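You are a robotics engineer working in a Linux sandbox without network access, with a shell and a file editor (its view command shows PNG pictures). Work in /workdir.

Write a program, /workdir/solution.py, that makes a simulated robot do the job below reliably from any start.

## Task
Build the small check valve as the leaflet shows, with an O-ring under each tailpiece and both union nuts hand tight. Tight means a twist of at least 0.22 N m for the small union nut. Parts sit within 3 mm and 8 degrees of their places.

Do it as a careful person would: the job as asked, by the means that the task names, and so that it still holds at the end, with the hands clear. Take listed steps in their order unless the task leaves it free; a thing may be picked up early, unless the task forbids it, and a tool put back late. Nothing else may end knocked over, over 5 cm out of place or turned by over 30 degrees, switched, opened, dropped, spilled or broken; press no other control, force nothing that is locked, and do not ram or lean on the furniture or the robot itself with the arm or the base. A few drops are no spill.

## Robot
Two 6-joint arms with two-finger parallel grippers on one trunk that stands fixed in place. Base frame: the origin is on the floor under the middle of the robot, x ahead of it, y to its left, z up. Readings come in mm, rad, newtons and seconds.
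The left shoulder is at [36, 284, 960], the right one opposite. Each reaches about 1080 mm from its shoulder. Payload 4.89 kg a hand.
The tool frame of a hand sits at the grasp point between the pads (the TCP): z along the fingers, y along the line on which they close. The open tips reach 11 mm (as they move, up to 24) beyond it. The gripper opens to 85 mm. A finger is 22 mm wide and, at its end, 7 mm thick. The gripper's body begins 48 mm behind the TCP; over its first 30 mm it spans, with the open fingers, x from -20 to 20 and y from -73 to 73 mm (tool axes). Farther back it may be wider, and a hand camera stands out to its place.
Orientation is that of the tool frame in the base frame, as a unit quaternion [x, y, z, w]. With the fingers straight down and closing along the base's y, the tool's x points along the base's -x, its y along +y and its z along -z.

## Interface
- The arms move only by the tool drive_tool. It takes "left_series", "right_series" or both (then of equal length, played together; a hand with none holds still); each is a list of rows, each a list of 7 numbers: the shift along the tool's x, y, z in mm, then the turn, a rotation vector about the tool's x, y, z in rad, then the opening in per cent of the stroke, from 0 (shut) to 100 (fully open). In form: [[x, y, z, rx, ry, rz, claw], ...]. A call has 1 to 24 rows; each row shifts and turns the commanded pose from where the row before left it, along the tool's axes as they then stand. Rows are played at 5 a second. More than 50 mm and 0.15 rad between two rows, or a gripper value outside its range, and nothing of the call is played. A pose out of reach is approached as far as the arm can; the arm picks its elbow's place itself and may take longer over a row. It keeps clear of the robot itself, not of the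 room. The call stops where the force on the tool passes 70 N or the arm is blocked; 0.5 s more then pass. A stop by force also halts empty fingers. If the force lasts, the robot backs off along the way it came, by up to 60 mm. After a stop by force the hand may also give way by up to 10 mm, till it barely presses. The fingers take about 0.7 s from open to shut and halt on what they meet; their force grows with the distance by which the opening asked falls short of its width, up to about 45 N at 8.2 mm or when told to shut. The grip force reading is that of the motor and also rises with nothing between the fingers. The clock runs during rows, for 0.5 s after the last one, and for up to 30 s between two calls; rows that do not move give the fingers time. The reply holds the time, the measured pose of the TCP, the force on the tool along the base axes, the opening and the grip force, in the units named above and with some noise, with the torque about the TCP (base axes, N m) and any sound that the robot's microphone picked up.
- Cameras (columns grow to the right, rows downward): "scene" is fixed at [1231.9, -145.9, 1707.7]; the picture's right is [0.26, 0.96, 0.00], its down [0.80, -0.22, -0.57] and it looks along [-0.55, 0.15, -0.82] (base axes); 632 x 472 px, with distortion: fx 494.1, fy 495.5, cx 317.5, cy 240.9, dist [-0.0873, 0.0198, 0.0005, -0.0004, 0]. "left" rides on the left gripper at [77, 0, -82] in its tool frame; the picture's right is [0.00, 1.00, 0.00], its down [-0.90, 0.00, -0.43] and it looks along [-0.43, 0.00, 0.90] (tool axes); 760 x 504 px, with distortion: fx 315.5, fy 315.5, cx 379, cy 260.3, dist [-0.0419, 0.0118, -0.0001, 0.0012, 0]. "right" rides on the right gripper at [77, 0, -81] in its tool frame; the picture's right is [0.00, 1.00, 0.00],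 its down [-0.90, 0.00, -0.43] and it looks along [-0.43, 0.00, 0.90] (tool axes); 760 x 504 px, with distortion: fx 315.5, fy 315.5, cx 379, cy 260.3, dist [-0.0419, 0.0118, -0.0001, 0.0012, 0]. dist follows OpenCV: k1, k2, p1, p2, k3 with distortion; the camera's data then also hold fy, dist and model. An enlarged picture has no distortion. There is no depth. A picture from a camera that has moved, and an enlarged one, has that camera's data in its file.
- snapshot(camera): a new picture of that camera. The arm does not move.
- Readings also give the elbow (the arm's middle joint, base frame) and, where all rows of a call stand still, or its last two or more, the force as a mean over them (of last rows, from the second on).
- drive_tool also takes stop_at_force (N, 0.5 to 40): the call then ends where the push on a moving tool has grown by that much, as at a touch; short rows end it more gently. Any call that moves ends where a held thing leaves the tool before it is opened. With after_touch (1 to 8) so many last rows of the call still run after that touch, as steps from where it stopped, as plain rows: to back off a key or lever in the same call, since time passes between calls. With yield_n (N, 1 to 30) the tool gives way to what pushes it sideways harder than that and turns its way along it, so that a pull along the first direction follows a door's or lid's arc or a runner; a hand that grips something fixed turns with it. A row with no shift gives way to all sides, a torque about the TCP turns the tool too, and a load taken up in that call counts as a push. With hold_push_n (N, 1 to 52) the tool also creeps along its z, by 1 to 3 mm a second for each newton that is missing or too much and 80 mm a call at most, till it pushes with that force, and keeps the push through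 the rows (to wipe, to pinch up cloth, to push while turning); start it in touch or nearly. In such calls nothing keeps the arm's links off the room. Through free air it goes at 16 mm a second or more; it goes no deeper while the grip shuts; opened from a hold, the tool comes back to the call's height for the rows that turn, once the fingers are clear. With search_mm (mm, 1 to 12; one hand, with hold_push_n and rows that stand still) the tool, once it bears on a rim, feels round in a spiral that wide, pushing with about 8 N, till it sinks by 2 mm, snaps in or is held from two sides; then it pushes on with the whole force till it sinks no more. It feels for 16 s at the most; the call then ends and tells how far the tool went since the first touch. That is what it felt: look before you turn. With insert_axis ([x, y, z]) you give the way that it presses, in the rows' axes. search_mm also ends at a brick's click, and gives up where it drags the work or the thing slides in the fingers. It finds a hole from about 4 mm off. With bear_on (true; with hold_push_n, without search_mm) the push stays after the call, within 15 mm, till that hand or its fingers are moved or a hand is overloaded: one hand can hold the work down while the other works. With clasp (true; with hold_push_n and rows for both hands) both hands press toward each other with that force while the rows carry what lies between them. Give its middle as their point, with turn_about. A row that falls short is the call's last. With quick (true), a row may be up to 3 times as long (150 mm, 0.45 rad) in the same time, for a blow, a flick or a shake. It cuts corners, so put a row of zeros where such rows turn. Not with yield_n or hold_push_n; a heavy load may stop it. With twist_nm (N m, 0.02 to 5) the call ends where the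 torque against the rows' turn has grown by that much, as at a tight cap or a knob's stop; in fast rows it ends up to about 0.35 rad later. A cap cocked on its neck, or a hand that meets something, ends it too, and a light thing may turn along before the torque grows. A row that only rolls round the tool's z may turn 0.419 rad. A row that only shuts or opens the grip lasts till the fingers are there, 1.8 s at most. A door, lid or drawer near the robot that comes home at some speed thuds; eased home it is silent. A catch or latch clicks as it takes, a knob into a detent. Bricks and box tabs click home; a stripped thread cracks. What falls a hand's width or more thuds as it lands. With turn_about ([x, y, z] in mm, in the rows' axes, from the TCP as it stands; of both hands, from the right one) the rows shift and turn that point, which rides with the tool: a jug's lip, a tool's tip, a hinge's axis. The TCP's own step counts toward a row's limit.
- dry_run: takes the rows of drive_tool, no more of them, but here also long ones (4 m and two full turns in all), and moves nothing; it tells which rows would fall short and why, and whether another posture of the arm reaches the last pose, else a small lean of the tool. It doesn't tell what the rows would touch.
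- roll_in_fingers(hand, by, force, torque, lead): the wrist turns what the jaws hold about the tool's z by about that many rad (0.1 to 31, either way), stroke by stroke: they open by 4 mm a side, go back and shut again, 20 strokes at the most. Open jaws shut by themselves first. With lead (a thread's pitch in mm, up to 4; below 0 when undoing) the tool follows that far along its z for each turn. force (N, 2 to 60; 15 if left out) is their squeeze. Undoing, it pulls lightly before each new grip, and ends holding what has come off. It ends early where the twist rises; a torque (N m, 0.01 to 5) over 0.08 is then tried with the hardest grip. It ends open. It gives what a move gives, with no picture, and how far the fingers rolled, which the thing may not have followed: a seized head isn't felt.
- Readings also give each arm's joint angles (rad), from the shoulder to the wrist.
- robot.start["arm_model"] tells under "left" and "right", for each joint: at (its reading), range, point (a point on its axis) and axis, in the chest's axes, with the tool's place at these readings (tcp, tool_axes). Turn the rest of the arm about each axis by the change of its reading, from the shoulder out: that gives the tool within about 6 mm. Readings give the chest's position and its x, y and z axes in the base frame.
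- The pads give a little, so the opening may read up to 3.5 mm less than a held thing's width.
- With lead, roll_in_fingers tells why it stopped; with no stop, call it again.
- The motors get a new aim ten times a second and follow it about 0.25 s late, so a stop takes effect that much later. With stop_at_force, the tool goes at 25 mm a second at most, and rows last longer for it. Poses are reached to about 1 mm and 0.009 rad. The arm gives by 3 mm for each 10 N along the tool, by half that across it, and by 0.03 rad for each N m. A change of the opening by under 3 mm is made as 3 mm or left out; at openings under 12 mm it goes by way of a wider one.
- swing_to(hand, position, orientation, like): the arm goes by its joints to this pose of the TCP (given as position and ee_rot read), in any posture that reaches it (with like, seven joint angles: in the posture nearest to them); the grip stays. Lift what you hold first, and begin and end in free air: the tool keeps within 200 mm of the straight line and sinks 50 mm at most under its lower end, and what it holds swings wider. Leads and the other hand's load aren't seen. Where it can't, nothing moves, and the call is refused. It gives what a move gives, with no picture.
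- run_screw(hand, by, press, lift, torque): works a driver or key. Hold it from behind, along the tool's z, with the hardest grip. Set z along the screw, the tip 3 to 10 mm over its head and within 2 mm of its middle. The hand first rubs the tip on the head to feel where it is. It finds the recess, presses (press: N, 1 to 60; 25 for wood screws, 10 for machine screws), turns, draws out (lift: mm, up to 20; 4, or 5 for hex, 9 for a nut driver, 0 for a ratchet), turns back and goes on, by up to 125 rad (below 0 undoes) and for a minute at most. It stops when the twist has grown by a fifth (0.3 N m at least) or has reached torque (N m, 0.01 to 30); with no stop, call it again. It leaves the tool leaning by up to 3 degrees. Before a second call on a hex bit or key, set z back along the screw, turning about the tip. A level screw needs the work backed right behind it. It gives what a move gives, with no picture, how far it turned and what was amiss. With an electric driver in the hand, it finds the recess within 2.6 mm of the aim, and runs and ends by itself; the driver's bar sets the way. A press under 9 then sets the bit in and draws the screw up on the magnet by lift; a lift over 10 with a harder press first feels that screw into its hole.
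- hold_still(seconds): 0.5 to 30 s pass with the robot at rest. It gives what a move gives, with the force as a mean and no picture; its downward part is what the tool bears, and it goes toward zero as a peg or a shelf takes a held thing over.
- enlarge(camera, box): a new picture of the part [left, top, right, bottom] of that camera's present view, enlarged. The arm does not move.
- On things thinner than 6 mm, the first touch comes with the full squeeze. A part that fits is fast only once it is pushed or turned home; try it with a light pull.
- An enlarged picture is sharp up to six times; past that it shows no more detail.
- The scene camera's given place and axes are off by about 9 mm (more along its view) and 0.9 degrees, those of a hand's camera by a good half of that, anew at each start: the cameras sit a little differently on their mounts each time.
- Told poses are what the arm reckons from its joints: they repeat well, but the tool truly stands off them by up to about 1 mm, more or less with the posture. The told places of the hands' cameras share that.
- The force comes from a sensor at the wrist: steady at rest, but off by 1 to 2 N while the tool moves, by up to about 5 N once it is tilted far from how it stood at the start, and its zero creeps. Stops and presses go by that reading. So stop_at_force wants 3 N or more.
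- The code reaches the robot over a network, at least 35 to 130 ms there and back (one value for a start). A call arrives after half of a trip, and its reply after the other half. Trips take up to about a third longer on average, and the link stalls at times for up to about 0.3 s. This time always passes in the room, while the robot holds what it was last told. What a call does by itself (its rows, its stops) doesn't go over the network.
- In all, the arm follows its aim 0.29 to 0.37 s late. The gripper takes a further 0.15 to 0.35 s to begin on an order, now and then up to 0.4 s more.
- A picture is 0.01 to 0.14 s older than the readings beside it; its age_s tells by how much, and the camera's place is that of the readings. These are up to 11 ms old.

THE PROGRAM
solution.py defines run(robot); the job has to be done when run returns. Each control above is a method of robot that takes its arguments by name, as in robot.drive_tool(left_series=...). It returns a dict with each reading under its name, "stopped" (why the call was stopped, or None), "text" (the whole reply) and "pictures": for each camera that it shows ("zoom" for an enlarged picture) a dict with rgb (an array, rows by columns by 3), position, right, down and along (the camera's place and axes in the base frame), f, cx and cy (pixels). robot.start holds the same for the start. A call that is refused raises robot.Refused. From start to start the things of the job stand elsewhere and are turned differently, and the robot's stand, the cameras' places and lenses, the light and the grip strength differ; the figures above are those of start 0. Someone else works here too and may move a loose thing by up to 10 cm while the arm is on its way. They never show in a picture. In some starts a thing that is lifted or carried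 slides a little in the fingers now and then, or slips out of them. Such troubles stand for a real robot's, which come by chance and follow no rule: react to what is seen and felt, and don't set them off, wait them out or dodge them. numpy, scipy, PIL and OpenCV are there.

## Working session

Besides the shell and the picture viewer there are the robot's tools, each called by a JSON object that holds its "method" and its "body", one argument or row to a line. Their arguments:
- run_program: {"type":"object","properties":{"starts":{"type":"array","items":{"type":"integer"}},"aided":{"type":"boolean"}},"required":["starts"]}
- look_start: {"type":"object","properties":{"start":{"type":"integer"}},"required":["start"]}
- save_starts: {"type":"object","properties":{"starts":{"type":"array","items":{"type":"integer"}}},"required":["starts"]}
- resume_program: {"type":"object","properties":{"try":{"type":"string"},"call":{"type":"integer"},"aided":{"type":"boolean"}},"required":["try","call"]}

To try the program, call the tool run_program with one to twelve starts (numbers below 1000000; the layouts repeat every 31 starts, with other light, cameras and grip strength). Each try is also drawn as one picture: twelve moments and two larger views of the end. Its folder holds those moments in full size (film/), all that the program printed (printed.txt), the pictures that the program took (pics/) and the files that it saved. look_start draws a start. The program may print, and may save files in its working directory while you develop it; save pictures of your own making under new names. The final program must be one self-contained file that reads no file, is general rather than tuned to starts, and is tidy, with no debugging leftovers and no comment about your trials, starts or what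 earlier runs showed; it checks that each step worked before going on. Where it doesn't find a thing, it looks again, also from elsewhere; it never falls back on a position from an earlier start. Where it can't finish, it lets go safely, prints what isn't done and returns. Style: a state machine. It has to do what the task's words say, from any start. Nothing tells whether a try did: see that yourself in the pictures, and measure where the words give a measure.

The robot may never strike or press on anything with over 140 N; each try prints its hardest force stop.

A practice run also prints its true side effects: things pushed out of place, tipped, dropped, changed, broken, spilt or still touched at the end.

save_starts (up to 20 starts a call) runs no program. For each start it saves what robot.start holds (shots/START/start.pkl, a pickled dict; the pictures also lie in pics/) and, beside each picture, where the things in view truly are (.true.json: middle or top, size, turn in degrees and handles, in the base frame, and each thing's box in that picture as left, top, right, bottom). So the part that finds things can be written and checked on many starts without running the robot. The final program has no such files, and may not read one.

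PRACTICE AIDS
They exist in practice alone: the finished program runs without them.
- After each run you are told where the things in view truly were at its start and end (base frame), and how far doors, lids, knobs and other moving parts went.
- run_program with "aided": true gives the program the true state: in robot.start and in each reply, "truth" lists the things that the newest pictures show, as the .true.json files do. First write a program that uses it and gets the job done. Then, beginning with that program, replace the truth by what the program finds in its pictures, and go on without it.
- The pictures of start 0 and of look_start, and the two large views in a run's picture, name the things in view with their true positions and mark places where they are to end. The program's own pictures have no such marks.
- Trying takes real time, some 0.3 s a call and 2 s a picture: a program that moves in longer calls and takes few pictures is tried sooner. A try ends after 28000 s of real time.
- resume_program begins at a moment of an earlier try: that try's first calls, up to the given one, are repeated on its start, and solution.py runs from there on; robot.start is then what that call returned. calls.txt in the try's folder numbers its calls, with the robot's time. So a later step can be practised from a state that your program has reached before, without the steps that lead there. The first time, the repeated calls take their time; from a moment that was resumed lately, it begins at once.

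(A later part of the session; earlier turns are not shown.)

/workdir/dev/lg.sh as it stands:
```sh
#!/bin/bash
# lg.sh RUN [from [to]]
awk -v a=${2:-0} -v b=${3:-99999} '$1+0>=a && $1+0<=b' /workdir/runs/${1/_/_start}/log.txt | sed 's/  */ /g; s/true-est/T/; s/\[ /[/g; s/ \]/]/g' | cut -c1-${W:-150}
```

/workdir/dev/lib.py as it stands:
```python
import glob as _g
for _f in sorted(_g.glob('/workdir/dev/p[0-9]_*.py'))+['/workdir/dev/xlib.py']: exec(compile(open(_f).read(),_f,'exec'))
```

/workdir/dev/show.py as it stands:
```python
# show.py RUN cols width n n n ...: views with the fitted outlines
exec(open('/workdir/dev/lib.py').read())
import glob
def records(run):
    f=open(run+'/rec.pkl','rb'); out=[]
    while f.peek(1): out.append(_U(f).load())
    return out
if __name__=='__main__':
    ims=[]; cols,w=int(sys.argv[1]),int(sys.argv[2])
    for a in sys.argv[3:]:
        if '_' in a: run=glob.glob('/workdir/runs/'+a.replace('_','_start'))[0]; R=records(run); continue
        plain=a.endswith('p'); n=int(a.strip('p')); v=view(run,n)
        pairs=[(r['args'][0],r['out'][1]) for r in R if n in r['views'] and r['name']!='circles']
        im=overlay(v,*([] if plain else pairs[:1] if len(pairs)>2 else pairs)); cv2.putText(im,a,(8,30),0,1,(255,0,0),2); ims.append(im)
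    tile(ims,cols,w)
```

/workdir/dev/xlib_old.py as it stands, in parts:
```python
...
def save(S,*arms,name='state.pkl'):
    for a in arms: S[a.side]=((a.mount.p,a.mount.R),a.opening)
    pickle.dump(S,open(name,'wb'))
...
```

{"method": "run_program", "body": {
  "starts": [93,125,96,97,98,99,100,101,103,104,105,107],
  "aided": true
}}

```text
start 93: the program ran to its end; ended at 1326 s after 756 calls; force stops 0; side effects: none; picture: runs/045_start93/film.png
truly, at the start (base frame, mm): clear valve body middle [707.0, 201.0, 785.0], turned 179.0 degrees; grey ball cage middle [867.0, 45.0, 795.0], turned 73.0 degrees; orange check ball middle [568.0, 25.0, 781.0], turned -104.0 degrees; thick seat seal middle [795.0, -60.0, 781.0], turned 0.0 degrees; small tailpiece middle [591.0, -102.0, 783.0], turned -156.0 degrees; small tailpiece middle [499.0, -114.0, 781.0], turned 12.0 degrees; white seat carrier middle [561.0, 102.0, 778.0], turned 173.0 degrees; thin o-ring middle [465.0, 35.0, 780.0], turned 0.0 degrees; small union nut middle [856.0, -48.0, 782.0], turned -6.0 degrees; thin o-ring middle [465.0, -50.0, 780.0], turned 0.0 degrees; small union nut middle [967.0, -110.0, 779.0], turned 156.0 degrees; outlet tailpiece middle [623.0, 191.0, 791.0], turned -114.0 degrees; outlet union nut middle [606.0, 199.0, 791.0], turned 66.0 degrees; clear check valve middle [550.0, 224.0, 791.0], turned 66.0 degrees; inlet union nut middle [495.0, 248.0, 791.0], turned -114.0 degrees; red desk sign middle [779.0, 346.0, 807.0], turned -16.0 degrees
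truly, at the end (base frame, mm): clear valve body middle [691.0, -10.0, 851.0], turned 77.0 degrees; grey ball cage middle [691.0, -10.0, 846.0], turned 122.0 degrees; thick seat seal middle [691.0, -10.0, 873.0], turned 69.0 degrees; small tailpiece middle [691.0, -10.0, 785.0], turned 78.0 degrees; small tailpiece middle [691.0, -10.0, 917.0], turned -110.0 degrees; white seat carrier middle [691.0, -10.0, 889.0], turned 51.0 degrees; small union nut middle [691.0, -10.0, 901.0], turned -131.0 degrees; small union nut middle [691.0, -10.0, 800.0], turned -84.0 degrees; valve leaflet middle [519.0, 469.0, 893.0], turned -2.0 degrees
truly, parts that move: desk sign back leaf turns from -20 (shut) to 0 (open) degrees: 0 at the start, 0 to 0 on the way, 0 at the end
fetch: no cage is at [867.  45. 795.]
nut tight at 0.40 N m
nut tight at 0.40 N m

start 125: the program ran to its end; ended at 1403 s after 804 calls; force stops 0; side effects: none; picture: runs/045_start125/film.png
truly, at the start (base frame, mm): clear valve body middle [770.0, 147.0, 784.0], turned 174.0 degrees; grey ball cage middle [825.0, -27.0, 795.0], turned 35.0 degrees; orange check ball middle [749.0, -19.0, 783.0], turned 69.0 degrees; thick seat seal middle [845.0, -110.0, 781.0], turned 0.0 degrees; small tailpiece middle [711.0, -147.0, 784.0], turned 51.0 degrees; small tailpiece middle [599.0, -82.0, 783.0], turned -73.0 degrees; white seat carrier middle [696.0, -29.0, 785.0], turned 76.0 degrees; thin o-ring middle [515.0, -15.0, 780.0], turned 0.0 degrees; small union nut middle [905.0, -8.0, 782.0], turned 109.0 degrees; thin o-ring middle [515.0, -100.0, 780.0], turned 0.0 degrees; small union nut middle [1031.0, -145.0, 779.0], turned 141.0 degrees; inlet tailpiece middle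 [528.0, 206.0, 791.0], turned 66.0 degrees; inlet union nut middle [545.0, 198.0, 791.0], turned -114.0 degrees; valve leaflet middle [573.0, 422.0, 893.0], turned -1.0 degrees; clear check valve middle [600.0, 174.0, 791.0], turned 66.0 degrees; outlet union nut middle [656.0, 149.0, 791.0], turned 66.0 degrees
truly, at the end (base frame, mm): clear valve body middle [732.0, -60.0, 851.0], turned 174.0 degrees; small tailpiece middle [733.0, -60.0, 785.0], turned -159.0 degrees; small tailpiece middle [733.0, -60.0, 917.0], turned 15.0 degrees; white seat carrier middle [732.0, -60.0, 889.0], turned -66.0 degrees; small union nut middle [732.0, -60.0, 901.0], turned -126.0 degrees; small union nut middle [732.0, -60.0, 800.0], turned 58.0 degrees; valve leaflet middle [573.0, 422.0, 893.0], turned -1.0 degrees
truly, parts that move: desk sign back leaf turns from -20 (shut) to 0 (open) degrees: 0 at the start, 0 to 0 on the way, 0 at the end
insert: the right arm was stopped: stopped in row 9 (right hand): the held thing left the tool; the commanded pose is now the measured one
fetch: no union nut is at [905.  -8. 783.]
nut tight at 0.36 N m
nut tight at 0.37 N m

start 96: the program ran to its end; ended at 1161 s after 669 calls; force stops 0; side effects: none; picture: runs/045_start96/film.png
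truly, at the start (base frame, mm): clear valve body middle [767.0, -38.0, 823.0], turned -87.0 degrees; grey ball cage middle [933.0, -129.0, 795.0], turned -157.0 degrees; orange check ball middle [713.0, -128.0, 783.0], turned 158.0 degrees; thick seat seal middle [845.0, -160.0, 781.0], turned 0.0 degrees; small tailpiece middle [592.0, -35.0, 783.0], turned 7.0 degrees; small tailpiece middle [588.0, -216.0, 780.0], turned -166.0 degrees; white seat carrier middle [620.0, -117.0, 783.0], turned -164.0 degrees; thin o-ring middle [515.0, -65.0, 780.0], turned 0.0 degrees; small union nut middle [920.0, -65.0, 782.0], turned 0.0 degrees; thin o-ring middle [515.0, -150.0, 780.0], turned 0.0 degrees; small union nut middle [937.0, -227.0, 777.0], turned -57.0 degrees; inlet union nut middle [545.0, 148.0, 791.0], turned -114.0 degrees; inlet tailpiece middle [528.0, 156.0, 791.0], turned 66.0 degrees; clear check valve middle [600.0, 124.0, 791.0], turned 66.0 degrees; outlet union nut middle [656.0, 99.0, 791.0], turned 66.0 degrees; outlet tailpiece middle [673.0, 91.0, 791.0], turned -114.0 degrees
truly, at the end (base frame, mm): clear valve body middle [721.0, -89.0, 851.0], turned -90.0 degrees; grey ball cage middle [722.0, -89.0, 846.0], turned 137.0 degrees; thick seat seal middle [722.0, -89.0, 873.0], turned 70.0 degrees; small tailpiece middle [722.0, -88.0, 917.0], turned -73.0 degrees; small tailpiece middle [722.0, -88.0, 785.0], turned -84.0 degrees; white seat carrier middle [721.0, -89.0, 889.0], turned 135.0 degrees; small union nut middle [721.0, -89.0, 901.0], turned -91.0 degrees; small union nut middle [721.0, -89.0, 800.0], turned -17.0 degrees; valve leaflet middle [574.0, 377.0, 893.0], turned 1.0 degrees
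truly, parts that move: desk sign back leaf turns from -20 (shut) to 0 (open) degrees: 0 at the start, 0 to 0 on the way, 0 at the end
nut tight at 0.38 N m
nut tight at 0.40 N m

start 97: the program ran to its end; ended at 1250 s after 748 calls; force stops 0; side effects: none; picture: runs/045_start97/film.png
truly, at the start (base frame, mm): clear valve body middle [718.0, 63.0, 823.0], turned 77.0 degrees; grey ball cage middle [746.0, -19.0, 796.0], turned -71.0 degrees; orange check ball middle [589.0, 36.0, 781.0], turned -121.0 degrees; thick seat seal middle [795.0, -10.0, 781.0], turned 0.0 degrees; small tailpiece middle [530.0, 58.0, 783.0], turned -92.0 degrees; small tailpiece middle [634.0, -66.0, 780.0], turned 15.0 degrees; white seat carrier middle [591.0, 127.0, 783.0], turned 164.0 degrees; thin o-ring middle [465.0, 85.0, 780.0], turned 0.0 degrees; small union nut middle [803.0, 104.0, 782.0], turned 1.0 degrees; thin o-ring middle [465.0, 0.0, 780.0], turned 0.0 degrees; small union nut middle [973.0, -25.0, 782.0], turned 95.0 degrees; valve leaflet middle [514.0, 500.0, 893.0], turned 0.0 degrees; red desk sign middle [779.0, 396.0, 807.0], turned -16.0 degrees; desk sign back leaf middle [785.0, 415.0, 807.0], turned to 0.0 degrees (shut -20.0, open 0.0); clear check valve middle [550.0, 274.0, 791.0], turned 66.0 degrees; outlet union nut middle [606.0, 249.0, 791.0], turned 66.0 degrees
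truly, at the end (base frame, mm): clear valve body middle [690.0, 40.0, 851.0], turned 77.0 degrees; small tailpiece middle [691.0, 40.0, 917.0], turned -40.0 degrees; small tailpiece middle [691.0, 40.0, 785.0], turned 107.0 degrees; white seat carrier middle [690.0, 40.0, 889.0], turned 69.0 degrees; thin o-ring middle [690.0, 40.0, 800.0], turned 9.0 degrees; small union nut middle [690.0, 40.0, 901.0], turned 91.0 degrees; small union nut middle [690.0, 40.0, 800.0], turned 20.0 degrees; valve leaflet middle [514.0, 500.0, 893.0], turned 0.0 degrees
truly, parts that move: desk sign back leaf turns from -20 (shut) to 0 (open) degrees: 0 at the start, 0 to 0 on the way, 0 at the end
nut tight at 0.39 N m
insert: the O-ring does not sit properly in the fingers
nut tight at 0.38 N m

start 98: the program ran to its end; ended at 1145 s after 698 calls; force stops 0; side effects: none; picture: runs/045_start98/film.png
truly, at the start (base frame, mm): clear valve body middle [742.0, 297.0, 785.0], turned -3.0 degrees; grey ball cage middle [856.0, 117.0, 795.0], turned -112.0 degrees; orange check ball middle [633.0, 168.0, 781.0], turned -172.0 degrees; thick seat seal middle [845.0, 40.0, 781.0], turned 0.0 degrees; small tailpiece middle [587.0, 55.0, 783.0], turned -127.0 degrees; small tailpiece middle [783.0, 4.0, 784.0], turned 56.0 degrees; white seat carrier middle [675.0, 98.0, 784.0], turned 38.0 degrees; thin o-ring middle [515.0, 135.0, 780.0], turned 0.0 degrees; small union nut middle [920.0, 135.0, 782.0], turned 0.0 degrees; thin o-ring middle [515.0, 50.0, 780.0], turned 0.0 degrees; small union nut middle [963.0, 63.0, 782.0], turned -71.0 degrees; clear check valve middle [600.0, 324.0, 791.0], turned 66.0 degrees; inlet union nut middle [545.0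, 348.0, 791.0], turned -114.0 degrees; inlet tailpiece middle [528.0, 356.0, 791.0], turned 66.0 degrees; outlet union nut middle [656.0, 299.0, 791.0], turned 66.0 degrees; outlet tailpiece middle [673.0, 291.0, 791.0], turned -114.0 degrees
truly, at the end (base frame, mm): clear valve body middle [730.0, 60.0, 851.0], turned -19.0 degrees; grey ball cage middle [730.0, 61.0, 846.0], turned -179.0 degrees; thick seat seal middle [730.0, 61.0, 873.0], turned -87.0 degrees; small tailpiece middle [731.0, 61.0, 917.0], turned -71.0 degrees; small tailpiece middle [731.0, 61.0, 785.0], turned -152.0 degrees; white seat carrier middle [730.0, 60.0, 889.0], turned -30.0 degrees; small union nut middle [730.0, 60.0, 901.0], turned 120.0 degrees; small union nut middle [730.0, 60.0, 800.0], turned -24.0 degrees; valve leaflet middle [570.0, 536.0, 893.0], turned -2.0 degrees
truly, parts that move: desk sign back leaf turns from -20 (shut) to 0 (open) degrees: 0 at the start, 0 to 0 on the way, 0 at the end
nut tight at 0.36 N m
nut tight at 0.39 N m

start 99: the program ran to its end; ended at 1473 s after 834 calls; force stops 0; side effects: none; picture: runs/045_start99/film.png
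truly, at the start (base frame, mm): clear valve body middle [536.0, 149.0, 785.0], turned 39.0 degrees; grey ball cage middle [867.0, -40.0, 795.0], turned -94.0 degrees; orange check ball middle [704.0, -83.0, 783.0], turned -75.0 degrees; thick seat seal middle [795.0, -60.0, 781.0], turned 0.0 degrees; small tailpiece middle [481.0, 98.0, 780.0], turned -16.0 degrees; small tailpiece middle [408.0, 58.0, 780.0], turned -88.0 degrees; white seat carrier middle [570.0, -70.0, 783.0], turned 77.0 degrees; thin o-ring middle [465.0, 35.0, 780.0], turned 0.0 degrees; small union nut middle [860.0, 32.0, 782.0], turned 98.0 degrees; thin o-ring middle [465.0, -50.0, 780.0], turned 0.0 degrees; small union nut middle [1002.0, -14.0, 777.0], turned 37.0 degrees; inlet union nut middle [495.0, 249.0, 791.0], turned -114.0 degrees; inlet tailpiece middle [478.0, 256.0, 791.0], turned 66.0 degrees; clear check valve middle [551.0, 224.0, 791.0], turned 66.0 degrees; valve leaflet middle [520.0, 460.0, 893.0], turned 0.0 degrees; outlet union nut middle [607.0, 200.0, 791.0], turned 66.0 degrees
truly, at the end (base frame, mm): clear valve body middle [690.0, -11.0, 851.0], turned -165.0 degrees; small tailpiece middle [690.0, -10.0, 917.0], turned -102.0 degrees; small tailpiece middle [690.0, -10.0, 785.0], turned -173.0 degrees; white seat carrier middle [690.0, -11.0, 889.0], turned 75.0 degrees; small union nut middle [690.0, -11.0, 901.0], turned -31.0 degrees; small union nut middle [690.0, -11.0, 800.0], turned 49.0 degrees; valve leaflet middle [520.0, 460.0, 893.0], turned 0.0 degrees
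truly, parts that move: desk sign back leaf turns from -20 (shut) to 0 (open) degrees: 0 at the start, 0 to 0 on the way, 0 at the end
stand: the fingers met something on their way to the body
fetch: no carrier is at [570. -70. 784.]
insert: the right arm was stopped: stopped in row 5 (right hand): the held thing left the tool; the commanded pose is now the measured one
nut tight at 1.01 N m
nut tight at 0.36 N m

start 100: the program ran to its end; ended at 1074 s after 669 calls; force stops 0; side effects: none; picture: runs/045_start100/film.png
truly, at the start (base frame, mm): clear valve body middle [668.0, 125.0, 823.0], turned -76.0 degrees; grey ball cage middle [756.0, 50.0, 795.0], turned -27.0 degrees; orange check ball middle [503.0, 193.0, 771.0], turned 117.0 degrees; thick seat seal middle [745.0, -10.0, 781.0], turned 0.0 degrees; small tailpiece middle [483.0, 145.0, 780.0], turned -13.0 degrees; small tailpiece middle [568.0, -66.0, 780.0], turned -15.0 degrees; white seat carrier middle [677.0, 48.0, 785.0], turned -13.0 degrees; thin o-ring middle [415.0, 85.0, 780.0], turned 0.0 degrees; small union nut middle [820.0, 85.0, 782.0], turned 0.0 degrees; thin o-ring middle [415.0, 0.0, 780.0], turned 0.0 degrees; small union nut middle [896.0, 52.0, 782.0], turned -95.0 degrees; valve leaflet middle [473.0, 516.0, 893.0], turned 2.0 degrees; red desk sign middle [729.0, 396.0, 807.0], turned -16.0 degrees; clear check valve middle [500.0, 274.0, 791.0], turned 66.0 degrees; desk sign back leaf middle [735.0, 415.0, 807.0], turned to 0.0 degrees (shut -20.0, open 0.0); outlet union nut middle [556.0, 249.0, 791.0], turned 66.0 degrees
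truly, at the end (base frame, mm): clear valve body middle [641.0, 39.0, 851.0], turned -131.0 degrees; grey ball cage middle [641.0, 39.0, 846.0], turned 30.0 degrees; orange check ball middle [641.0, 39.0, 857.0], turned -8.0 degrees; thick seat seal middle [641.0, 39.0, 873.0], turned 59.0 degrees; small tailpiece middle [642.0, 39.0, 917.0], turned -88.0 degrees; small tailpiece middle [641.0, 39.0, 785.0], turned -95.0 degrees; white seat carrier middle [641.0, 39.0, 889.0], turned -82.0 degrees; small union nut middle [641.0, 39.0, 901.0], turned -110.0 degrees; thin o-ring middle [641.0, 39.0, 902.0], turned -119.0 degrees; small union nut middle [641.0, 39.0, 800.0], turned -26.0 degrees; valve leaflet middle [473.0, 516.0, 893.0], turned 2.0 degrees
truly, parts that move: desk sign back leaf turns from -20 (shut) to 0 (open) degrees: 0 at the start, 0 to 0 on the way, 0 at the end
nut tight at 0.36 N m
nut tight at 0.36 N m

start 101: the program ran to its end; ended at 502 s after 216 calls; force stops 0; side effects: none; picture: runs/045_start101/film.png
truly, at the start (base frame, mm): clear valve body middle [690.0, 101.0, 784.0], turned 178.0 degrees; grey ball cage middle [750.0, -137.0, 796.0], turned 167.0 degrees; orange check ball middle [644.0, -161.0, 783.0], turned 130.0 degrees; thick seat seal middle [795.0, -160.0, 781.0], turned 0.0 degrees; small tailpiece middle [535.0, -4.0, 780.0], turned 107.0 degrees; small tailpiece middle [533.0, -111.0, 783.0], turned 143.0 degrees; white seat carrier middle [697.0, -113.0, 785.0], turned 103.0 degrees; thin o-ring middle [465.0, -65.0, 780.0], turned 0.0 degrees; small union nut middle [856.0, -53.0, 782.0], turned -108.0 degrees; thin o-ring middle [465.0, -150.0, 780.0], turned 0.0 degrees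; small union nut middle [949.0, -127.0, 782.0], turned 20.0 degrees; inlet tailpiece middle [478.0, 156.0, 791.0], turned 66.0 degrees; inlet union nut middle [495.0, 148.0, 791.0], turned -114.0 degrees; plywood valve board middle [700.0, -110.0, 769.0], turned 0.0 degrees; clear check valve middle [550.0, 124.0, 791.0], turned 66.0 degrees; valve leaflet middle [524.0, 316.0, 893.0], turned 1.0 degrees
truly, at the end (base frame, mm): clear valve body middle [171.0, 132.0, 70.0], turned 2.0 degrees; grey ball cage middle [752.0, -155.0, 796.0], turned 171.0 degrees; orange check ball middle [647.0, -185.0, 783.0], turned 133.0 degrees; thick seat seal middle [799.0, -175.0, 781.0], turned 4.0 degrees; small tailpiece middle [458.0, 11.0, 773.0], turned 153.0 degrees; small tailpiece middle [534.0, -143.0, 783.0], turned 146.0 degrees; white seat carrier middle [698.0, -134.0, 785.0], turned 106.0 degrees; thin o-ring middle [463.0, -101.0, 780.0], turned 4.0 degrees; small union nut middle [852.0, -65.0, 782.0], turned -105.0 degrees; thin o-ring middle [468.0, -186.0, 780.0], turned 4.0 degrees; small union nut middle [950.0, -132.0, 782.0], turned 24.0 degrees
truly, parts that move: desk sign back leaf turns from -20 (shut) to 0 (open) degrees: 0 at the start, 0 to 0 on the way, 0 at the end
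stand: no body is at [609. -60. 812.]
stand: the right arm was stopped: stopped in row 6 (right hand): the held thing left the tool; the commanded pose is now the measured one
survey: the valve's body is not in sight
survey: the valve's body is not in sight
survey: the valve's body is not in sight
not done: cage, ball, seat seal, carrier, O-ring, tailpiece, union nut, O-ring, tailpiece, union nut

start 103: the program ran to its end; ended at 1326 s after 805 calls; force stops 0; side effects: none; picture: runs/045_start103/film.png
truly, at the start (base frame, mm): clear valve body middle [673.0, -85.0, 823.0], turned 127.0 degrees; grey ball cage middle [845.0, 112.0, 774.0], turned 179.0 degrees; orange check ball middle [736.0, 104.0, 771.0], turned -46.0 degrees; thick seat seal middle [845.0, -60.0, 781.0], turned 0.0 degrees; small tailpiece middle [589.0, 51.0, 783.0], turned 126.0 degrees; small tailpiece middle [586.0, -30.0, 783.0], turned -166.0 degrees; white seat carrier middle [655.0, 72.0, 783.0], turned -23.0 degrees; thin o-ring middle [515.0, 35.0, 780.0], turned 0.0 degrees; small union nut middle [818.0, 24.0, 783.0], turned 77.0 degrees; thin o-ring middle [515.0, -50.0, 780.0], turned 0.0 degrees; small union nut middle [947.0, -116.0, 779.0], turned -55.0 degrees; inlet union nut middle [545.0, 248.0, 791.0], turned -114.0 degrees; inlet tailpiece middle [528.0, 256.0, 791.0], turned 66.0 degrees; clear check valve middle [600.0, 224.0, 791.0], turned 66.0 degrees; outlet union nut middle [656.0, 199.0, 791.0], turned 66.0 degrees; outlet tailpiece middle [673.0, 191.0, 791.0], turned -114.0 degrees
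truly, at the end (base frame, mm): clear valve body middle [740.0, -11.0, 851.0], turned -171.0 degrees; small tailpiece middle [741.0, -11.0, 917.0], turned 82.0 degrees; small tailpiece middle [741.0, -11.0, 785.0], turned -84.0 degrees; white seat carrier middle [740.0, -11.0, 889.0], turned -64.0 degrees; small union nut middle [740.0, -11.0, 901.0], turned 24.0 degrees; thin o-ring middle [740.0, -11.0, 800.0], turned -58.0 degrees; small union nut middle [740.0, -11.0, 800.0], turned 58.0 degrees; valve leaflet middle [577.0, 478.0, 893.0], turned 0.0 degrees
truly, parts that move: desk sign back leaf turns from -20 (shut) to 0 (open) degrees: 0 at the start, 0 to 0 on the way, 0 at the end
fetch: the left hand cannot get at the seat seal
nut tight at 0.38 N m
fetch: no union nut is at [ 948. -117.  780.]
nut tight at 0.45 N m

start 104: the program ran to its end; ended at 1123 s after 647 calls; force stops 0; side effects: none; picture: runs/045_start104/film.png
truly, at the start (base frame, mm): clear valve body middle [705.0, 89.0, 823.0], turned -27.0 degrees; grey ball cage middle [792.0, 54.0, 795.0], turned -143.0 degrees; orange check ball middle [612.0, 151.0, 771.0], turned -121.0 degrees; thick seat seal middle [795.0, -10.0, 781.0], turned 0.0 degrees; small tailpiece middle [549.0, 104.0, 783.0], turned 137.0 degrees; small tailpiece middle [689.0, -47.0, 784.0], turned -35.0 degrees; white seat carrier middle [582.0, 41.0, 783.0], turned -93.0 degrees; thin o-ring middle [465.0, 85.0, 780.0], turned 0.0 degrees; small union nut middle [870.0, 85.0, 782.0], turned 0.0 degrees; thin o-ring middle [465.0, 0.0, 780.0], turned 0.0 degrees; small union nut middle [969.0, -18.0, 782.0], turned -41.0 degrees; clear check valve middle [550.0, 274.0,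 791.0], turned 66.0 degrees; inlet union nut middle [495.0, 298.0, 791.0], turned -114.0 degrees; inlet tailpiece middle [478.0, 306.0, 791.0], turned 66.0 degrees; outlet union nut middle [606.0, 249.0, 791.0], turned 66.0 degrees; outlet tailpiece middle [623.0, 241.0, 791.0], turned -114.0 degrees
truly, at the end (base frame, mm): clear valve body middle [709.0, 62.0, 851.0], turned 51.0 degrees; grey ball cage middle [709.0, 62.0, 855.0], turned 87.0 degrees; orange check ball middle [709.0, 62.0, 837.0], turned 156.0 degrees; small tailpiece middle [709.0, 62.0, 785.0], turned -50.0 degrees; small tailpiece middle [689.0, -47.0, 784.0], turned -35.0 degrees; small union nut middle [709.0, 62.0, 800.0], turned -100.0 degrees; thin o-ring middle [693.0, 61.0, 899.0], turned 103.0 degrees; small union nut middle [969.0, -18.0, 782.0], turned -42.0 degrees; valve leaflet middle [514.0, 528.0, 893.0], turned 0.0 degrees
truly, parts that move: desk sign back leaf turns from -20 (shut) to 0 (open) degrees: 0 at the start, 0 to 0 on the way, 0 at the end
fetch: no cage is at [791.  54. 795.]
nut tight at 0.35 N m
check: the O-ring is not in its place
fetch: no O-ring is in sight
fetch: no O-ring is in sight
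fetch: no O-ring is in sight
fetch: no O-ring is in sight
not done: O-ring, tailpiece, union nut

start 105: the program ran to its end; ended at 1179 s after 664 calls; force stops 0; side effects: none; picture: runs/045_start105/film.png
truly, at the start (base frame, mm): clear valve body middle [724.0, -42.0, 823.0], turned -27.0 degrees; grey ball cage middle [799.0, -97.0, 796.0], turned -13.0 degrees; orange check ball middle [656.0, -111.0, 781.0], turned -33.0 degrees; thick seat seal middle [845.0, -160.0, 781.0], turned 0.0 degrees; small tailpiece middle [598.0, -23.0, 783.0], turned 0.0 degrees; small tailpiece middle [598.0, -217.0, 780.0], turned 58.0 degrees; white seat carrier middle [736.0, -137.0, 785.0], turned -165.0 degrees; thin o-ring middle [515.0, -65.0, 780.0], turned 0.0 degrees; small union nut middle [903.0, -148.0, 782.0], turned -100.0 degrees; thin o-ring middle [515.0, -150.0, 780.0], turned 0.0 degrees; small union nut middle [939.0, -62.0, 782.0], turned -69.0 degrees; clear check valve middle [600.0, 124.0, 791.0], turned 66.0 degrees; inlet union nut middle [545.0, 148.0, 791.0], turned -114.0 degrees; inlet tailpiece middle [528.0, 156.0, 791.0], turned 66.0 degrees; outlet union nut middle [656.0, 99.0, 791.0], turned 66.0 degrees; valve leaflet middle [572.0, 373.0, 893.0], turned 1.0 degrees
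truly, at the end (base frame, mm): clear valve body middle [722.0, -88.0, 851.0], turned -32.0 degrees; grey ball cage middle [722.0, -88.0, 846.0], turned 65.0 degrees; thick seat seal middle [722.0, -88.0, 873.0], turned 66.0 degrees; small tailpiece middle [722.0, -88.0, 785.0], turned -77.0 degrees; small tailpiece middle [723.0, -88.0, 917.0], turned -72.0 degrees; white seat carrier middle [722.0, -88.0, 889.0], turned 88.0 degrees; small union nut middle [722.0, -88.0, 800.0], turned -164.0 degrees; small union nut middle [722.0, -88.0, 901.0], turned 56.0 degrees; valve leaflet middle [572.0, 373.0, 893.0], turned 1.0 degrees
truly, parts that move: desk sign back leaf turns from -20 (shut) to 0 (open) degrees: 0 at the start, 0 to 0 on the way, 0 at the end
nut tight at 0.42 N m
nut tight at 0.38 N m

start 107: the program ran to its end; ended at 1264 s after 738 calls; force stops 0; side effects: none; picture: runs/045_start107/film.png
truly, at the start (base frame, mm): clear valve body middle [734.0, -34.0, 823.0], turned -79.0 degrees; grey ball cage middle [805.0, 22.0, 795.0], turned 123.0 degrees; orange check ball middle [661.0, -58.0, 783.0], turned -130.0 degrees; thick seat seal middle [795.0, -110.0, 781.0], turned 0.0 degrees; small tailpiece middle [527.0, -90.0, 783.0], turned -164.0 degrees; small tailpiece middle [849.0, -149.0, 783.0], turned 167.0 degrees; white seat carrier middle [727.0, 30.0, 783.0], turned 161.0 degrees; thin o-ring middle [465.0, -15.0, 780.0], turned 0.0 degrees; small union nut middle [870.0, -15.0, 782.0], turned 0.0 degrees; thin o-ring middle [465.0, -100.0, 780.0], turned 0.0 degrees; small union nut middle [962.0, -39.0, 782.0], turned 42.0 degrees; clear check valve middle [550.0, 174.0, 791.0], turned 66.0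 degrees; inlet union nut middle [495.0, 198.0, 791.0], turned -114.0 degrees; outlet union nut middle [606.0, 149.0, 791.0], turned 66.0 degrees; inlet tailpiece middle [478.0, 206.0, 791.0], turned 66.0 degrees; outlet tailpiece middle [623.0, 141.0, 791.0], turned -114.0 degrees
truly, at the end (base frame, mm): clear valve body middle [691.0, -61.0, 851.0], turned -81.0 degrees; small tailpiece middle [691.0, -60.0, 917.0], turned 132.0 degrees; small tailpiece middle [691.0, -60.0, 785.0], turned -71.0 degrees; white seat carrier middle [691.0, -61.0, 889.0], turned 25.0 degrees; thin o-ring middle [691.0, -61.0, 902.0], turned -124.0 degrees; small union nut middle [691.0, -61.0, 901.0], turned 123.0 degrees; small union nut middle [691.0, -61.0, 800.0], turned -178.0 degrees; valve leaflet middle [517.0, 396.0, 893.0], turned -1.0 degrees
truly, parts that move: desk sign back leaf turns from -20 (shut) to 0 (open) degrees: 0 at the start, 0 to 0 on the way, 0 at the end
insert: the ball does not go onto the valve
insert: the right arm was stopped: stopped in row 5 (right hand): the held thing left the tool; the commanded pose is now the measured one
nut tight at 0.37 N m
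nut tight at 0.38 N m
```

```bash
cd /workdir; W=190 dev/lg.sh 045_101 55 150; echo; grep -n "INSERT O-ring" runs/045_start104/log.txt; W=150 dev/lg.sh 045_104 440 530 | grep -v "measure O_RING.* 0\.[0-5]" | head -24
```

```text
62 110s survey body [690 101 784] t90 | n nut [855 -53 782] t0 | n nut [948 -127 782] t0 | ball [642 -161 782] t0 | piece [533 -112 784] t0 | piece [534 -4 780] t22 | rrier [696 -113 784] t0
62 110s == STAND cage
69 141s measure INLET_UP [21, 22] 0.48 [688.8 49.6 782.3] d [-0.3 0.3 -0.9] [0.03 1. 0.02] T [-0.2 -0.6 0.9] t90
72 148s circles 10.5 [23] 1.33 [688.4 49.6 784.8] d [-0.4 -0.]
72 148s circles 15.67 [23] 0.78 [688.6 49.6 785.] d [-0.2 -0.]
72 148s grasp right cost 162 lean 90 tilt 15 1.0s
75 154s pick INLET_UP 24 0.54 d(tool) [-0. 0.6 -0.1] [-57.3 -0.4] w 64.3 T [0.4 -0.7 0.6] t90
77 158s feel pick False short [0.1 -0. -0.1] at [693.1 122.2 791.9] w 64.3
83 174s feel put_down True short [0. -0.2 25.6] at [596.9 -77. 820.7] w 42.0
85 177s == STAND cage
92 194s measure INLET_UP [25, 26] 0.06 [639.1 -25.4 812.6] d [-2. -6.3 2.9] [-0.61 -0.79 0.04] T [-91.3 90.5 -30.6] t90
92 194s PRINT stand: no body is at [609. -60. 812.]
92 194s SETBACK
92 194s == RECOVER cage
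96 204s == SURVEY cage
119 243s survey body [514 22 784] t90 | piece [534 -142 784] t0 | n nut [949 -129 782] t0 | n nut [852 -67 782] t0 | rrier [698 -133 784] t0 | seal [797 -175 781] t0 | ball [646 -186 782] t0
119 243s == STAND cage
126 285s measure INLET_UP [33, 34] 0.50 [486.4 -19.5 784.] d [1.4 1.6 0.4] [0.56 0.83 0.01] T [0.5 0.4 -0.4] t90
129 290s circles 10.5 [35] 0.41 [484. -17.9 781.8] d [-2.4 1.6]
129 290s circles 15.67 [35] 0.92 [485.8 -19.1 783.8] d [-0.5 0.4]
129 290s grasp right cost 91 lean 75 tilt 15 0.9s
132 294s pick INLET_UP 36 0.44 d(tool) [0.3 0.1 -0.] [55.5 0.5] w 64.1 T [0.8 0.6 -0.4] t90
134 299s feel pick False short [0.6 -0.3 0.4] at [511.3 16.3 798.6] w 64.1
137 306s !! stopped in row 6 (right hand): the held thing left the tool; the comma thud, thud
137 306s PRINT stand: the right arm was stopped: stopped in row 6 (right hand): the held thing left the tool; the commanded pose is now the measured one
137 306s SETBACK
137 306s == RECOVER cage
138 307s !! thud
139 309s !! thud
140 313s == SURVEY cage

88:285 465s == INSERT O-ring
155:486 810s == INSERT O-ring
440 725s !! stopped in row 21 (left hand): the torque grew by the amount asked; th 
440 725s twist [-0.05 0.14 -0.2] [0.35 -0.54 -0.38] q6 -2.30 [1.1 0.1 0.9] 51.6 [('body', 141.0), (' nut', -56.0)]
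441 726s twist [-0.06 0.07 0.21] [0.32 -0.48 -0.8] q6 -2.33 [0.6 0.2 -0.2] 51.6 [('body', 141.0), (' nut', -57.0)]
442 728s twist [-0.09 0.06 0.2] [0.29 -0.43 -0.83] q6 -2.37 [0.6 0.4 -0.3] 51.6 [('body', 140.0), (' nut', -60.0)]
443 729s twist [0.07 -0.08 0.24] [0.16 -0.31 -0.87] q6 -2.40 [0.3 -0.3 -0.3] 51.6 [('body', 141.0), (' nut', -62.0)]
444 730s twist [-0.02 0.31 0.28] [0.37 -0.63 -0.85] q6 -2.44 [1.4 0.4 0.9] 51.6 [('body', 140.0), (' nut', -64.0)]
445 731s twist [-0.08 0.32 0.34] [0.39 -0.61 -0.92] q6 -2.49 [1. 0.6 1.3] 51.6 [('body', 140.0), (' nut', -67.0)]
446 733s twist [0.15 -0.06 0.33] [0.11 -0.31 -0.89] q6 -2.52 [0.5 -1.2 -0.8] 51.6 [('body', 140.0), (' nut', -68.0)]
446 733s PRINT nut tight at 0.35 N m
446 733s == TURN_OVER O-ring
451 741s circles 10.5 [108] 0.76 [625. 31.9 1030.9] d [-2.1 -2.5]
453 745s feel turn_over False short [0.3 0.5 -0.2] at [623.8 34.1 1017.5] w 70.4
462 776s feel put_down False short [1.3 -0.6 2.6] at [710.3 60.1 883.6] w 48.8
464 779s == STAND O-ring
471 790s measure FIG [109, 110] 0.54 [708.1 61.4 798.6] d [-2.6 1.5 5.7] [0.2 -0.1] T [0.7 0.7 0.4] t180
471 790s == FETCH O-ring
478 801s grasp left cost 3 lean 10 tilt 10 0.0s
481 804s pick O_RING 113 1.00 d(tool) [0.5 0. -0.4] [0.3 -9.9] w 11.6 T [-0.2 -0.3 -0.6] t0
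483 807s feel pick True short [0.2 -0.1 1.] at [484.8 -0.4 801.5] w 11.6
486 810s sight O_RING 114 1.00 d(tool) [0.2 0.1 -0.6] [-0.4 -10.] w 6.4 T [-0.2 -0.1 -0.5] t0
486 810s == INSERT O-ring
492 820s circles 10.5 [115, 116] 0.88 [708.4 61.5 902.7] d [0.1 0.2]
494 822s sight O_RING 117 1.00 d(tool) [0. 0.1 0.2] [-0.4 -10.6] w 6.4 T [1. 0.8 -0.1] t0
496 824s feel insert True short [0.4 0.2 2.1] at [699.4 79.3 927.4] w 6.4
```

```bash
cd /workdir; W=150 dev/lg.sh 045_104 497 520 | head -20;  grep -h "feel insert\|shed O" runs/045_start{93,125,96,97,98,99,100,103,105,107}/log.txt | grep -B1 "shed" | grep -v "^--" | sed 's/  */ /g' | awk '/feel/{printf "%s\n", $0; next} {if (k++%2==0) printf "    %s\n",$0}' | cut -c1-110 | head -44; python3 dev/show.py 3 500 045_104 117 118p 119p; cp /tmp/a.png /tmp/b.png; python3 dev/show.py 3 500 045_101 24 25p 26p; python3 -c "
from PIL import Image
a,b=Image.open('/tmp/b.png'),Image.open('/tmp/a.png'); c=Image.new('RGB',(a.width,a.height*2)); c.paste(a,(0,0)); c.paste(b,(0,a.height)); c.save('/tmp/a.png')"
```

```text
500 828s shed O_RING 118 0.67 d(tool) [-2.2 -0.8 1.7] [3.4 -11.5] w 12.0 T [1.8 0.3 -1.] t0
500 828s shed O_RING 118 0.54 d(tool) [0.6 5.4 3.5] [-1.9 -14.] w 12.0 T [5.6 -0.8 -6.8] t0
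502 830s == CHECK O-ring
508 838s circles 10.5 [119, 120] 0.94 [708.7 61.4 902.7] d [0.3 -0.1]
508 838s measure O_RING [119, 120] 1.00 [712.6 62. 903.2] d [3.8 0.6 2.1] [-1.1 0.7] T [0.4 -0. -0.5] t0
508 838s measure O_RING [119, 120] 1.00 [712.6 62. 903.2] d [3.8 0.6 7.1] [-1.1 0.7] T [0.4 0. -0.5] t0
508 838s measure O_RING [119, 120] 1.00 [712.6 62. 903.2] d [3.8 0.6 12.1] [-1.1 0.7] T [0.4 -0. -0.5] t0
508 838s measure O_RING [119, 120] 1.00 [712.6 62. 903.2] d [2.8 0.6 0.2] [-1.1 0.6] T [0.4 0. -0.5] t0
508 838s measure O_RING [119, 120] 1.00 [712.6 62. 903.2] d [3.1 -0.1 0.2] [-1.1 0.5] T [0.4 0. -0.5] t0
508 838s measure O_RING [119, 120] 0.99 [712.6 62. 903.2] d [3.8 -0.4 0.2] [-1. 0.3] T [0.4 0. -0.5] t0
508 838s measure O_RING [119, 120] 1.00 [712.6 62. 903.2] d [4.6 -0.1 0.2] [-1.2 0.6] T [0.5 0. -0.5] t0
508 838s measure O_RING [119, 120] 0.99 [712.6 62. 903.2] d [4.9 0.6 0.2] [-1. 0.8] T [0.4 -0. -0.5] t0
508 838s measure O_RING [119, 120] 0.99 [712.6 62. 903.2] d [4.6 1.4 0.2] [-1. 0.8] T [0.4 -0. -0.5] t0
508 838s measure O_RING [119, 120] 1.00 [712.6 62. 903.2] d [3.8 1.7 0.2] [-1.1 0.6] T [0.4 0. -0.5] t0
508 838s measure O_RING [119, 120] 1.00 [712.6 62. 903.2] d [3.1 1.4 0.2] [-1. 0.6] T [0.5 0. -0.5] t0
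508 838s == CENTRE O-ring
513 847s == CHECK O-ring
519 855s circles 10.5 [121, 122] 0.81 [708.5 61.5 902.7] d [-0.3 0.2]
519 855s measure O_RING [121, 122] 0.54 [706.7 60.6 905.7] d [-1.5 -0.7 4.5] [10.2 8.4] T [-13.9 0.2 -8.] t69
519 855s measure O_RING [121, 122] 0.56 [707.7 61.3 901.1] d [-0.5 -0.2 4.9] [11.7 2.4] T [-15. -0.3 -3.4] t69
348 602s feel insert False short [-0. -0.1 1.2] at [698.6 8.1 900.2] w 6.5
    352 606s shed O_RING 89 0.94 d(tool) [0.2 0.2 3.2] [-1.6 -8.6] w 12.1 true-est [ 0.4 -0.9 0.4] t0
552 959s feel insert False short [0.5 0.2 1.9] at [684.4 8.4 927.1] w 6.5
    556 962s shed O_RING 126 0.96 d(tool) [-4.4 -0.6 2.2] [ 1. -9.7] w 12.1 true-est [ 0.1 -0.2 -0.4] t0
287 477s feel insert True short [0.2 0.1 2.2] at [740.6 -62.5 900.8] w 6.1
    291 480s shed O_RING 76 0.84 d(tool) [0.9 0.8 2.1] [ -1.4 -14.3] w 12.0 true-est [-0.1 -1. -1.7] t0
597 1038s feel insert False short [0.2 0.3 1.3] at [743.3 -11.2 927.3] w 6.3
    601 1041s shed O_RING 136 0.68 d(tool) [ 0.9 -0. 2.1] [ 0.1 -8. ] w 12.0 true-est [ 0.5 0.6 -1.1] t0
267 446s feel insert False short [-0.7 -0.1 1.1] at [740.1 -50.7 899.7] w 6.4
    271 449s shed O_RING 72 0.92 d(tool) [-0.9 -0.1 3.7] [ 0.6 -9.7] w 12.0 true-est [-0.2 -0.6 1.2] t0
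476 812s feel insert False short [ 0. -0.1 1.6] at [712.7 -70.3 927.4] w 6.4
    480 816s shed O_RING 109 0.87 d(tool) [0.6 1.1 2.8] [ 0.9 -11.8] w 12.0 true-est [ 0.3 0.1 -0.1] t0
252 401s feel insert False short [ 0.4 -0.1 0.7] at [719. 83.2 899.3] w 6.4
    256 404s shed O_RING 68 1.00 d(tool) [-0.6 -5. 2.6] [ -0.3 -11.2] w 12.0 true-est [0.5 0.4 0.3] t0
530 886s feel insert True short [-0.2 0. 2. ] at [666.4 40.3 926.9] w 6.4
    534 889s shed O_RING 121 0.93 d(tool) [0.1 0.7 3. ] [ 3.6 -12.1] w 12.0 true-est [ 0.1 0.6 -0.6] t0
300 486s feel insert True short [-0.3 0.6 1.7] at [749. 109.6 900.1] w 5.9
    304 490s shed O_RING 76 0.73 d(tool) [1.5 0.1 2.2] [ -0.9 -14. ] w 11.9 true-est [ 1.4 0.5 -1.7] t0
510 830s feel insert True short [ 0.1 -0.2 2. ] at [710.4 127. 927.5] w 6.3
    514 833s shed O_RING 113 0.84 d(tool) [0.4 0.2 2.6] [ 1.3 -10.3] w 11.9 true-est [ 0.6 0.6 -1.5] t0
410 717s feel insert False short [ 0.3 -0. 1.6] at [714.7 52.7 900.5] w 6.4
    414 721s shed O_RING 105 0.92 d(tool) [-0.8 0.2 3.8] [ 1.4 -9.4] w 12.0 true-est [-0.3 0.1 0.4] t0
619 1084s feel insert True short [-0.1 0.9 1.7] at [682.6 6.8 926.9] w 6.4
    623 1088s shed O_RING 142 0.68 d(tool) [1.1 0.3 1.8] [ 0.5 -9.8] w 12.0 true-est [ 1.5 -0.4 -1.9] t0
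274 428s feel insert True short [-0.3 0.2 1.9] at [627.9 18.1 900.2] w 6.5
    278 431s shed O_RING 72 0.92 d(tool) [-0.2 1.7 3. ] [ 1.2 -11.1] w 12.0 true-est [-0.6 1.1 -0. ] t0
481 768s feel insert False short [ 0.3 -0. 1. ] at [631.9 56. 926.9] w 6.5
    485 772s shed O_RING 109 0.95 d(tool) [0.4 0.3 2.6] [-1.2 -8.4] w 12.0 true-est [0.1 0.5 0.2] t0
354 567s feel insert True short [ 0.2 -0.2 2.3] at [734.8 -31.9 901.3] w 5.9
    358 570s shed O_RING 90 0.95 d(tool) [-0. 1.6 3.8] [ 5.8 -15.7] w 11.8 true-est [-1.2 0.7 -0.4] t0
558 904s feel insert True short [0.9 0.5 2.2] at [733.4 7. 927.4] w 6.3
    562 907s shed O_RING 127 0.67 d(tool) [2. 0.6 1.9] [ -1. -10.1] w 11.8 true-est [ 0.9 -1.1 -2.3] t0
268 448s feel insert False short [-0.3 0.1 0.9] at [730. -50.5 900. ] w 6.5
    272 453s shed O_RING 72 0.95 d(tool) [0.2 0.6 3.1] [ -1.1 -10.5] w 12.1 true-est [ 0.3 -1.2 0.7] t0
482 834s feel insert False short [ 0.3 -0.2 1.4] at [714.3 -71.4 927.1] w 6.5
    486 838s shed O_RING 109 0.90 d(tool) [0.2 1.2 2.6] [ 0.8 -11.5] w 12.1 true-est [ 0.2 -0.4 -0.3] t0
293 485s feel insert True short [0.2 0.3 2.1] at [743.9 -16.5 900.1] w 6.5
    297 489s shed O_RING 79 0.96 d(tool) [-0.2 0.5 3.8] [ 0.9 -10.2] w 12.1 true-est [-0.4 -0. 0.4] t0
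549 929s feel insert True short [-0.2 -0.3 3.5] at [679.5 -38. 926.8] w 6.0
    553 932s shed O_RING 128 0.71 d(tool) [-0.1 2.3 4.2] [ -0.9 -20.7] w 12.1 true-est [ 1.5 -0.3 -0.2] t0
```

View /tmp/a.png

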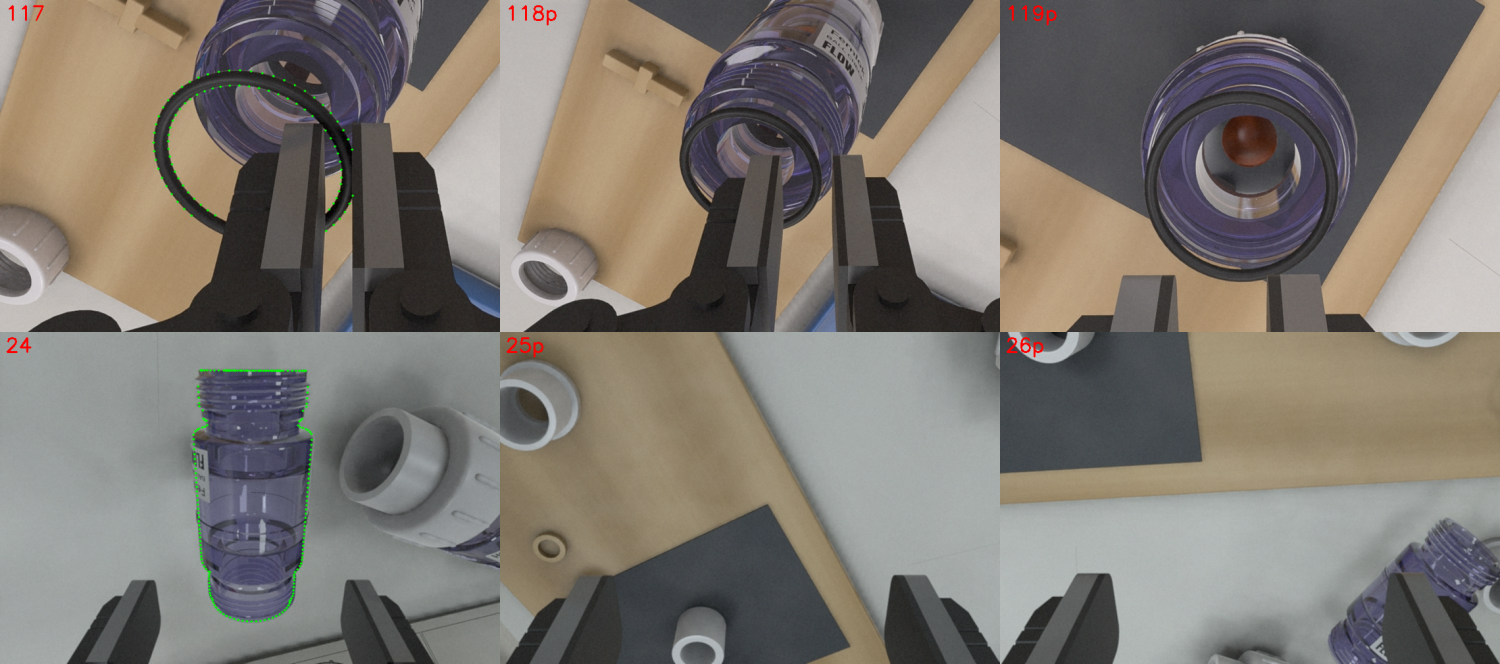

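```bash
cd /workdir; grep -B1 -A9 "== CENTRE" runs/045_start{93,125,96,97,98,99,100,103,105,107}/log.txt | grep -v "measure O_RING.* 0\.[0-8]" | sed 's/  */ /g; s/runs.045_start//; s/.log.txt//' | cut -c1-130 | head -30; W=150 dev/lg.sh 040_65 478 493 | tail -7;  W=150 dev/lg.sh 040_65 522 536 | tail -6; W=150 dev/lg.sh 045_97 440 500 | head -12
```

```text
93-564 973s measure O_RING [127, 128] 0.99 [696.2 -8.8 903.1] d [ 4.7 1.9 -0.1] [-1.6 0.9] true-est [-0.2 -0.2 -0.4] t0
93:564 973s == CENTRE O-ring
93-569 983s == CHECK O-ring
93-575 991s circles 10.5 [129, 130] 0.81 [690.7 -10. 902.9] d [-0.1 0. ]
93-575 991s == PRESS O-ring
93-579 1000s !! stopped in row 15 (left hand): the force on the tool changed by as muc snap
93-579 1000s feel press True short [0.5 0.1 4.4] at [691.1 -10. 926.7] w 28.4
93-583 1007s feel press True short [ 0.4 -0.1 14.2] at [691.3 -10. 926.7] w 28.4
93-584 1008s == FETCH tailpiece
93-591 1020s measure TAILPIECE [131, 132] 0.74 [ 591.2 -101.6 770.1] d [ 0.9 -0.7 -0.4] [ 0.1 -0.5] true-est [-0.2 -0.3 -0.6] t0
93-591 1020s measure TAILPIECE [131, 132] 0.33 [ 590.8 -101.2 787.9] d [ 0.2 -0.7 -9.1] [ 0.05 -0.09 -0.99] true-est [-0.4 0.4 8.6
--
97:264 415s == CENTRE O-ring
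97-269 427s == CHECK O-ring
97-275 435s circles 15.67 [71, 72] 0.97 [718.5 62.9 875.8] d [ 0.3 -0.2]
97-275 435s == PRESS O-ring
97-279 444s !! stopped in row 15 (right hand): the force on the tool changed by as mu snap
97-279 444s feel press True short [-0. 0.4 3.8] at [718.4 63.2 899.1] w 27.6
97-283 451s feel press True short [ 0.6 0.1 14.1] at [719. 63.2 898.9] w 27.6
97-284 452s == FETCH tailpiece
97-291 464s measure TAILPIECE [73, 74] 0.71 [529.5 57.6 769.6] d [-0.6 -1. -0.8] [0.6 0.2] true-est [ 0.4 0.3 -0.1] t0
97-291 464s measure TAILPIECE [73, 74] 0.35 [529.4 57.5 786.7] d [ 0.3 0.3 -9.9] [ 0.04 0.03 -1. ] true-est [0. 0. 9.8] t0
485 817s grasp left cost 5 lean 10 tilt 10 0.0s
488 820s pick O_RING 112 1.00 d(tool) [0.1 0.1 0.2] [-0.1 10.1] w 12.2 T [-1.2 -0.9 -0.4] t0
490 823s feel pick True short [0.5 -0.8 4.3] at [716.1 -85. 929.1] w 12.2
490 823s PRINT fetch: the fingers met something on their way to the O-ring
490 823s SETBACK
490 823s == RECOVER O-ring
493 832s == SURVEY O-ring
529 899s grasp right cost 2 lean 10 tilt 10 0.0s
532 903s pick O_RING 123 1.00 d(tool) [0. 0.2 0.3] [0. 9.8] w 11.5 T [-0.2 -0.5 -0.7] t0
534 907s feel pick True short [0.5 -0.3 3.7] at [717.5 -83.2 928.8] w 11.5
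534 907s PRINT fetch: the fingers met something on their way to the O-ring
534 907s SETBACK
534 907s == RECOVER O-ring
446 732s measure FIG [98, 99] 0.45 [687.8 40.3 800.3] d [-2. 0.8 4.4] [0. -0.1] T [0.1 -0.3 -1.3] t180
446 732s == FETCH O-ring
453 744s measure O_RING [100, 101] 1.00 [465.8 84.8 780.1] d [1.4 -1.2 1.2] [0. 0.] T [-0.8 0.2 -1.4] t0
453 744s grasp left cost 2 lean 0 tilt 0 0.0s
456 748s pick O_RING 102 1.00 d(tool) [-0. -0.2 0.3] [-0.2 -0.3] w 12.5 T [-0.6 0.3 -1.1] t0
458 752s feel pick True short [0. 0.1 1.7] at [479.7 92.8 803.9] w 12.5
461 754s sight O_RING 103 0.97 d(tool) [0.2 -0.2 0.5] [-0.7 -0.5] w 4.8 T [-0.1 0.2 -0.5] t1
461 754s == INSERT O-ring
463 758s !! stopped in row 1 (left hand): the held thing left the tool; the comman thud
467 764s circles 10.5 [104, 105] 0.89 [688.2 40.8 902.8] d [0.4 0.5]
468 766s PRINT insert: the O-ring does not sit properly in the fingers
468 766s SETBACK
```

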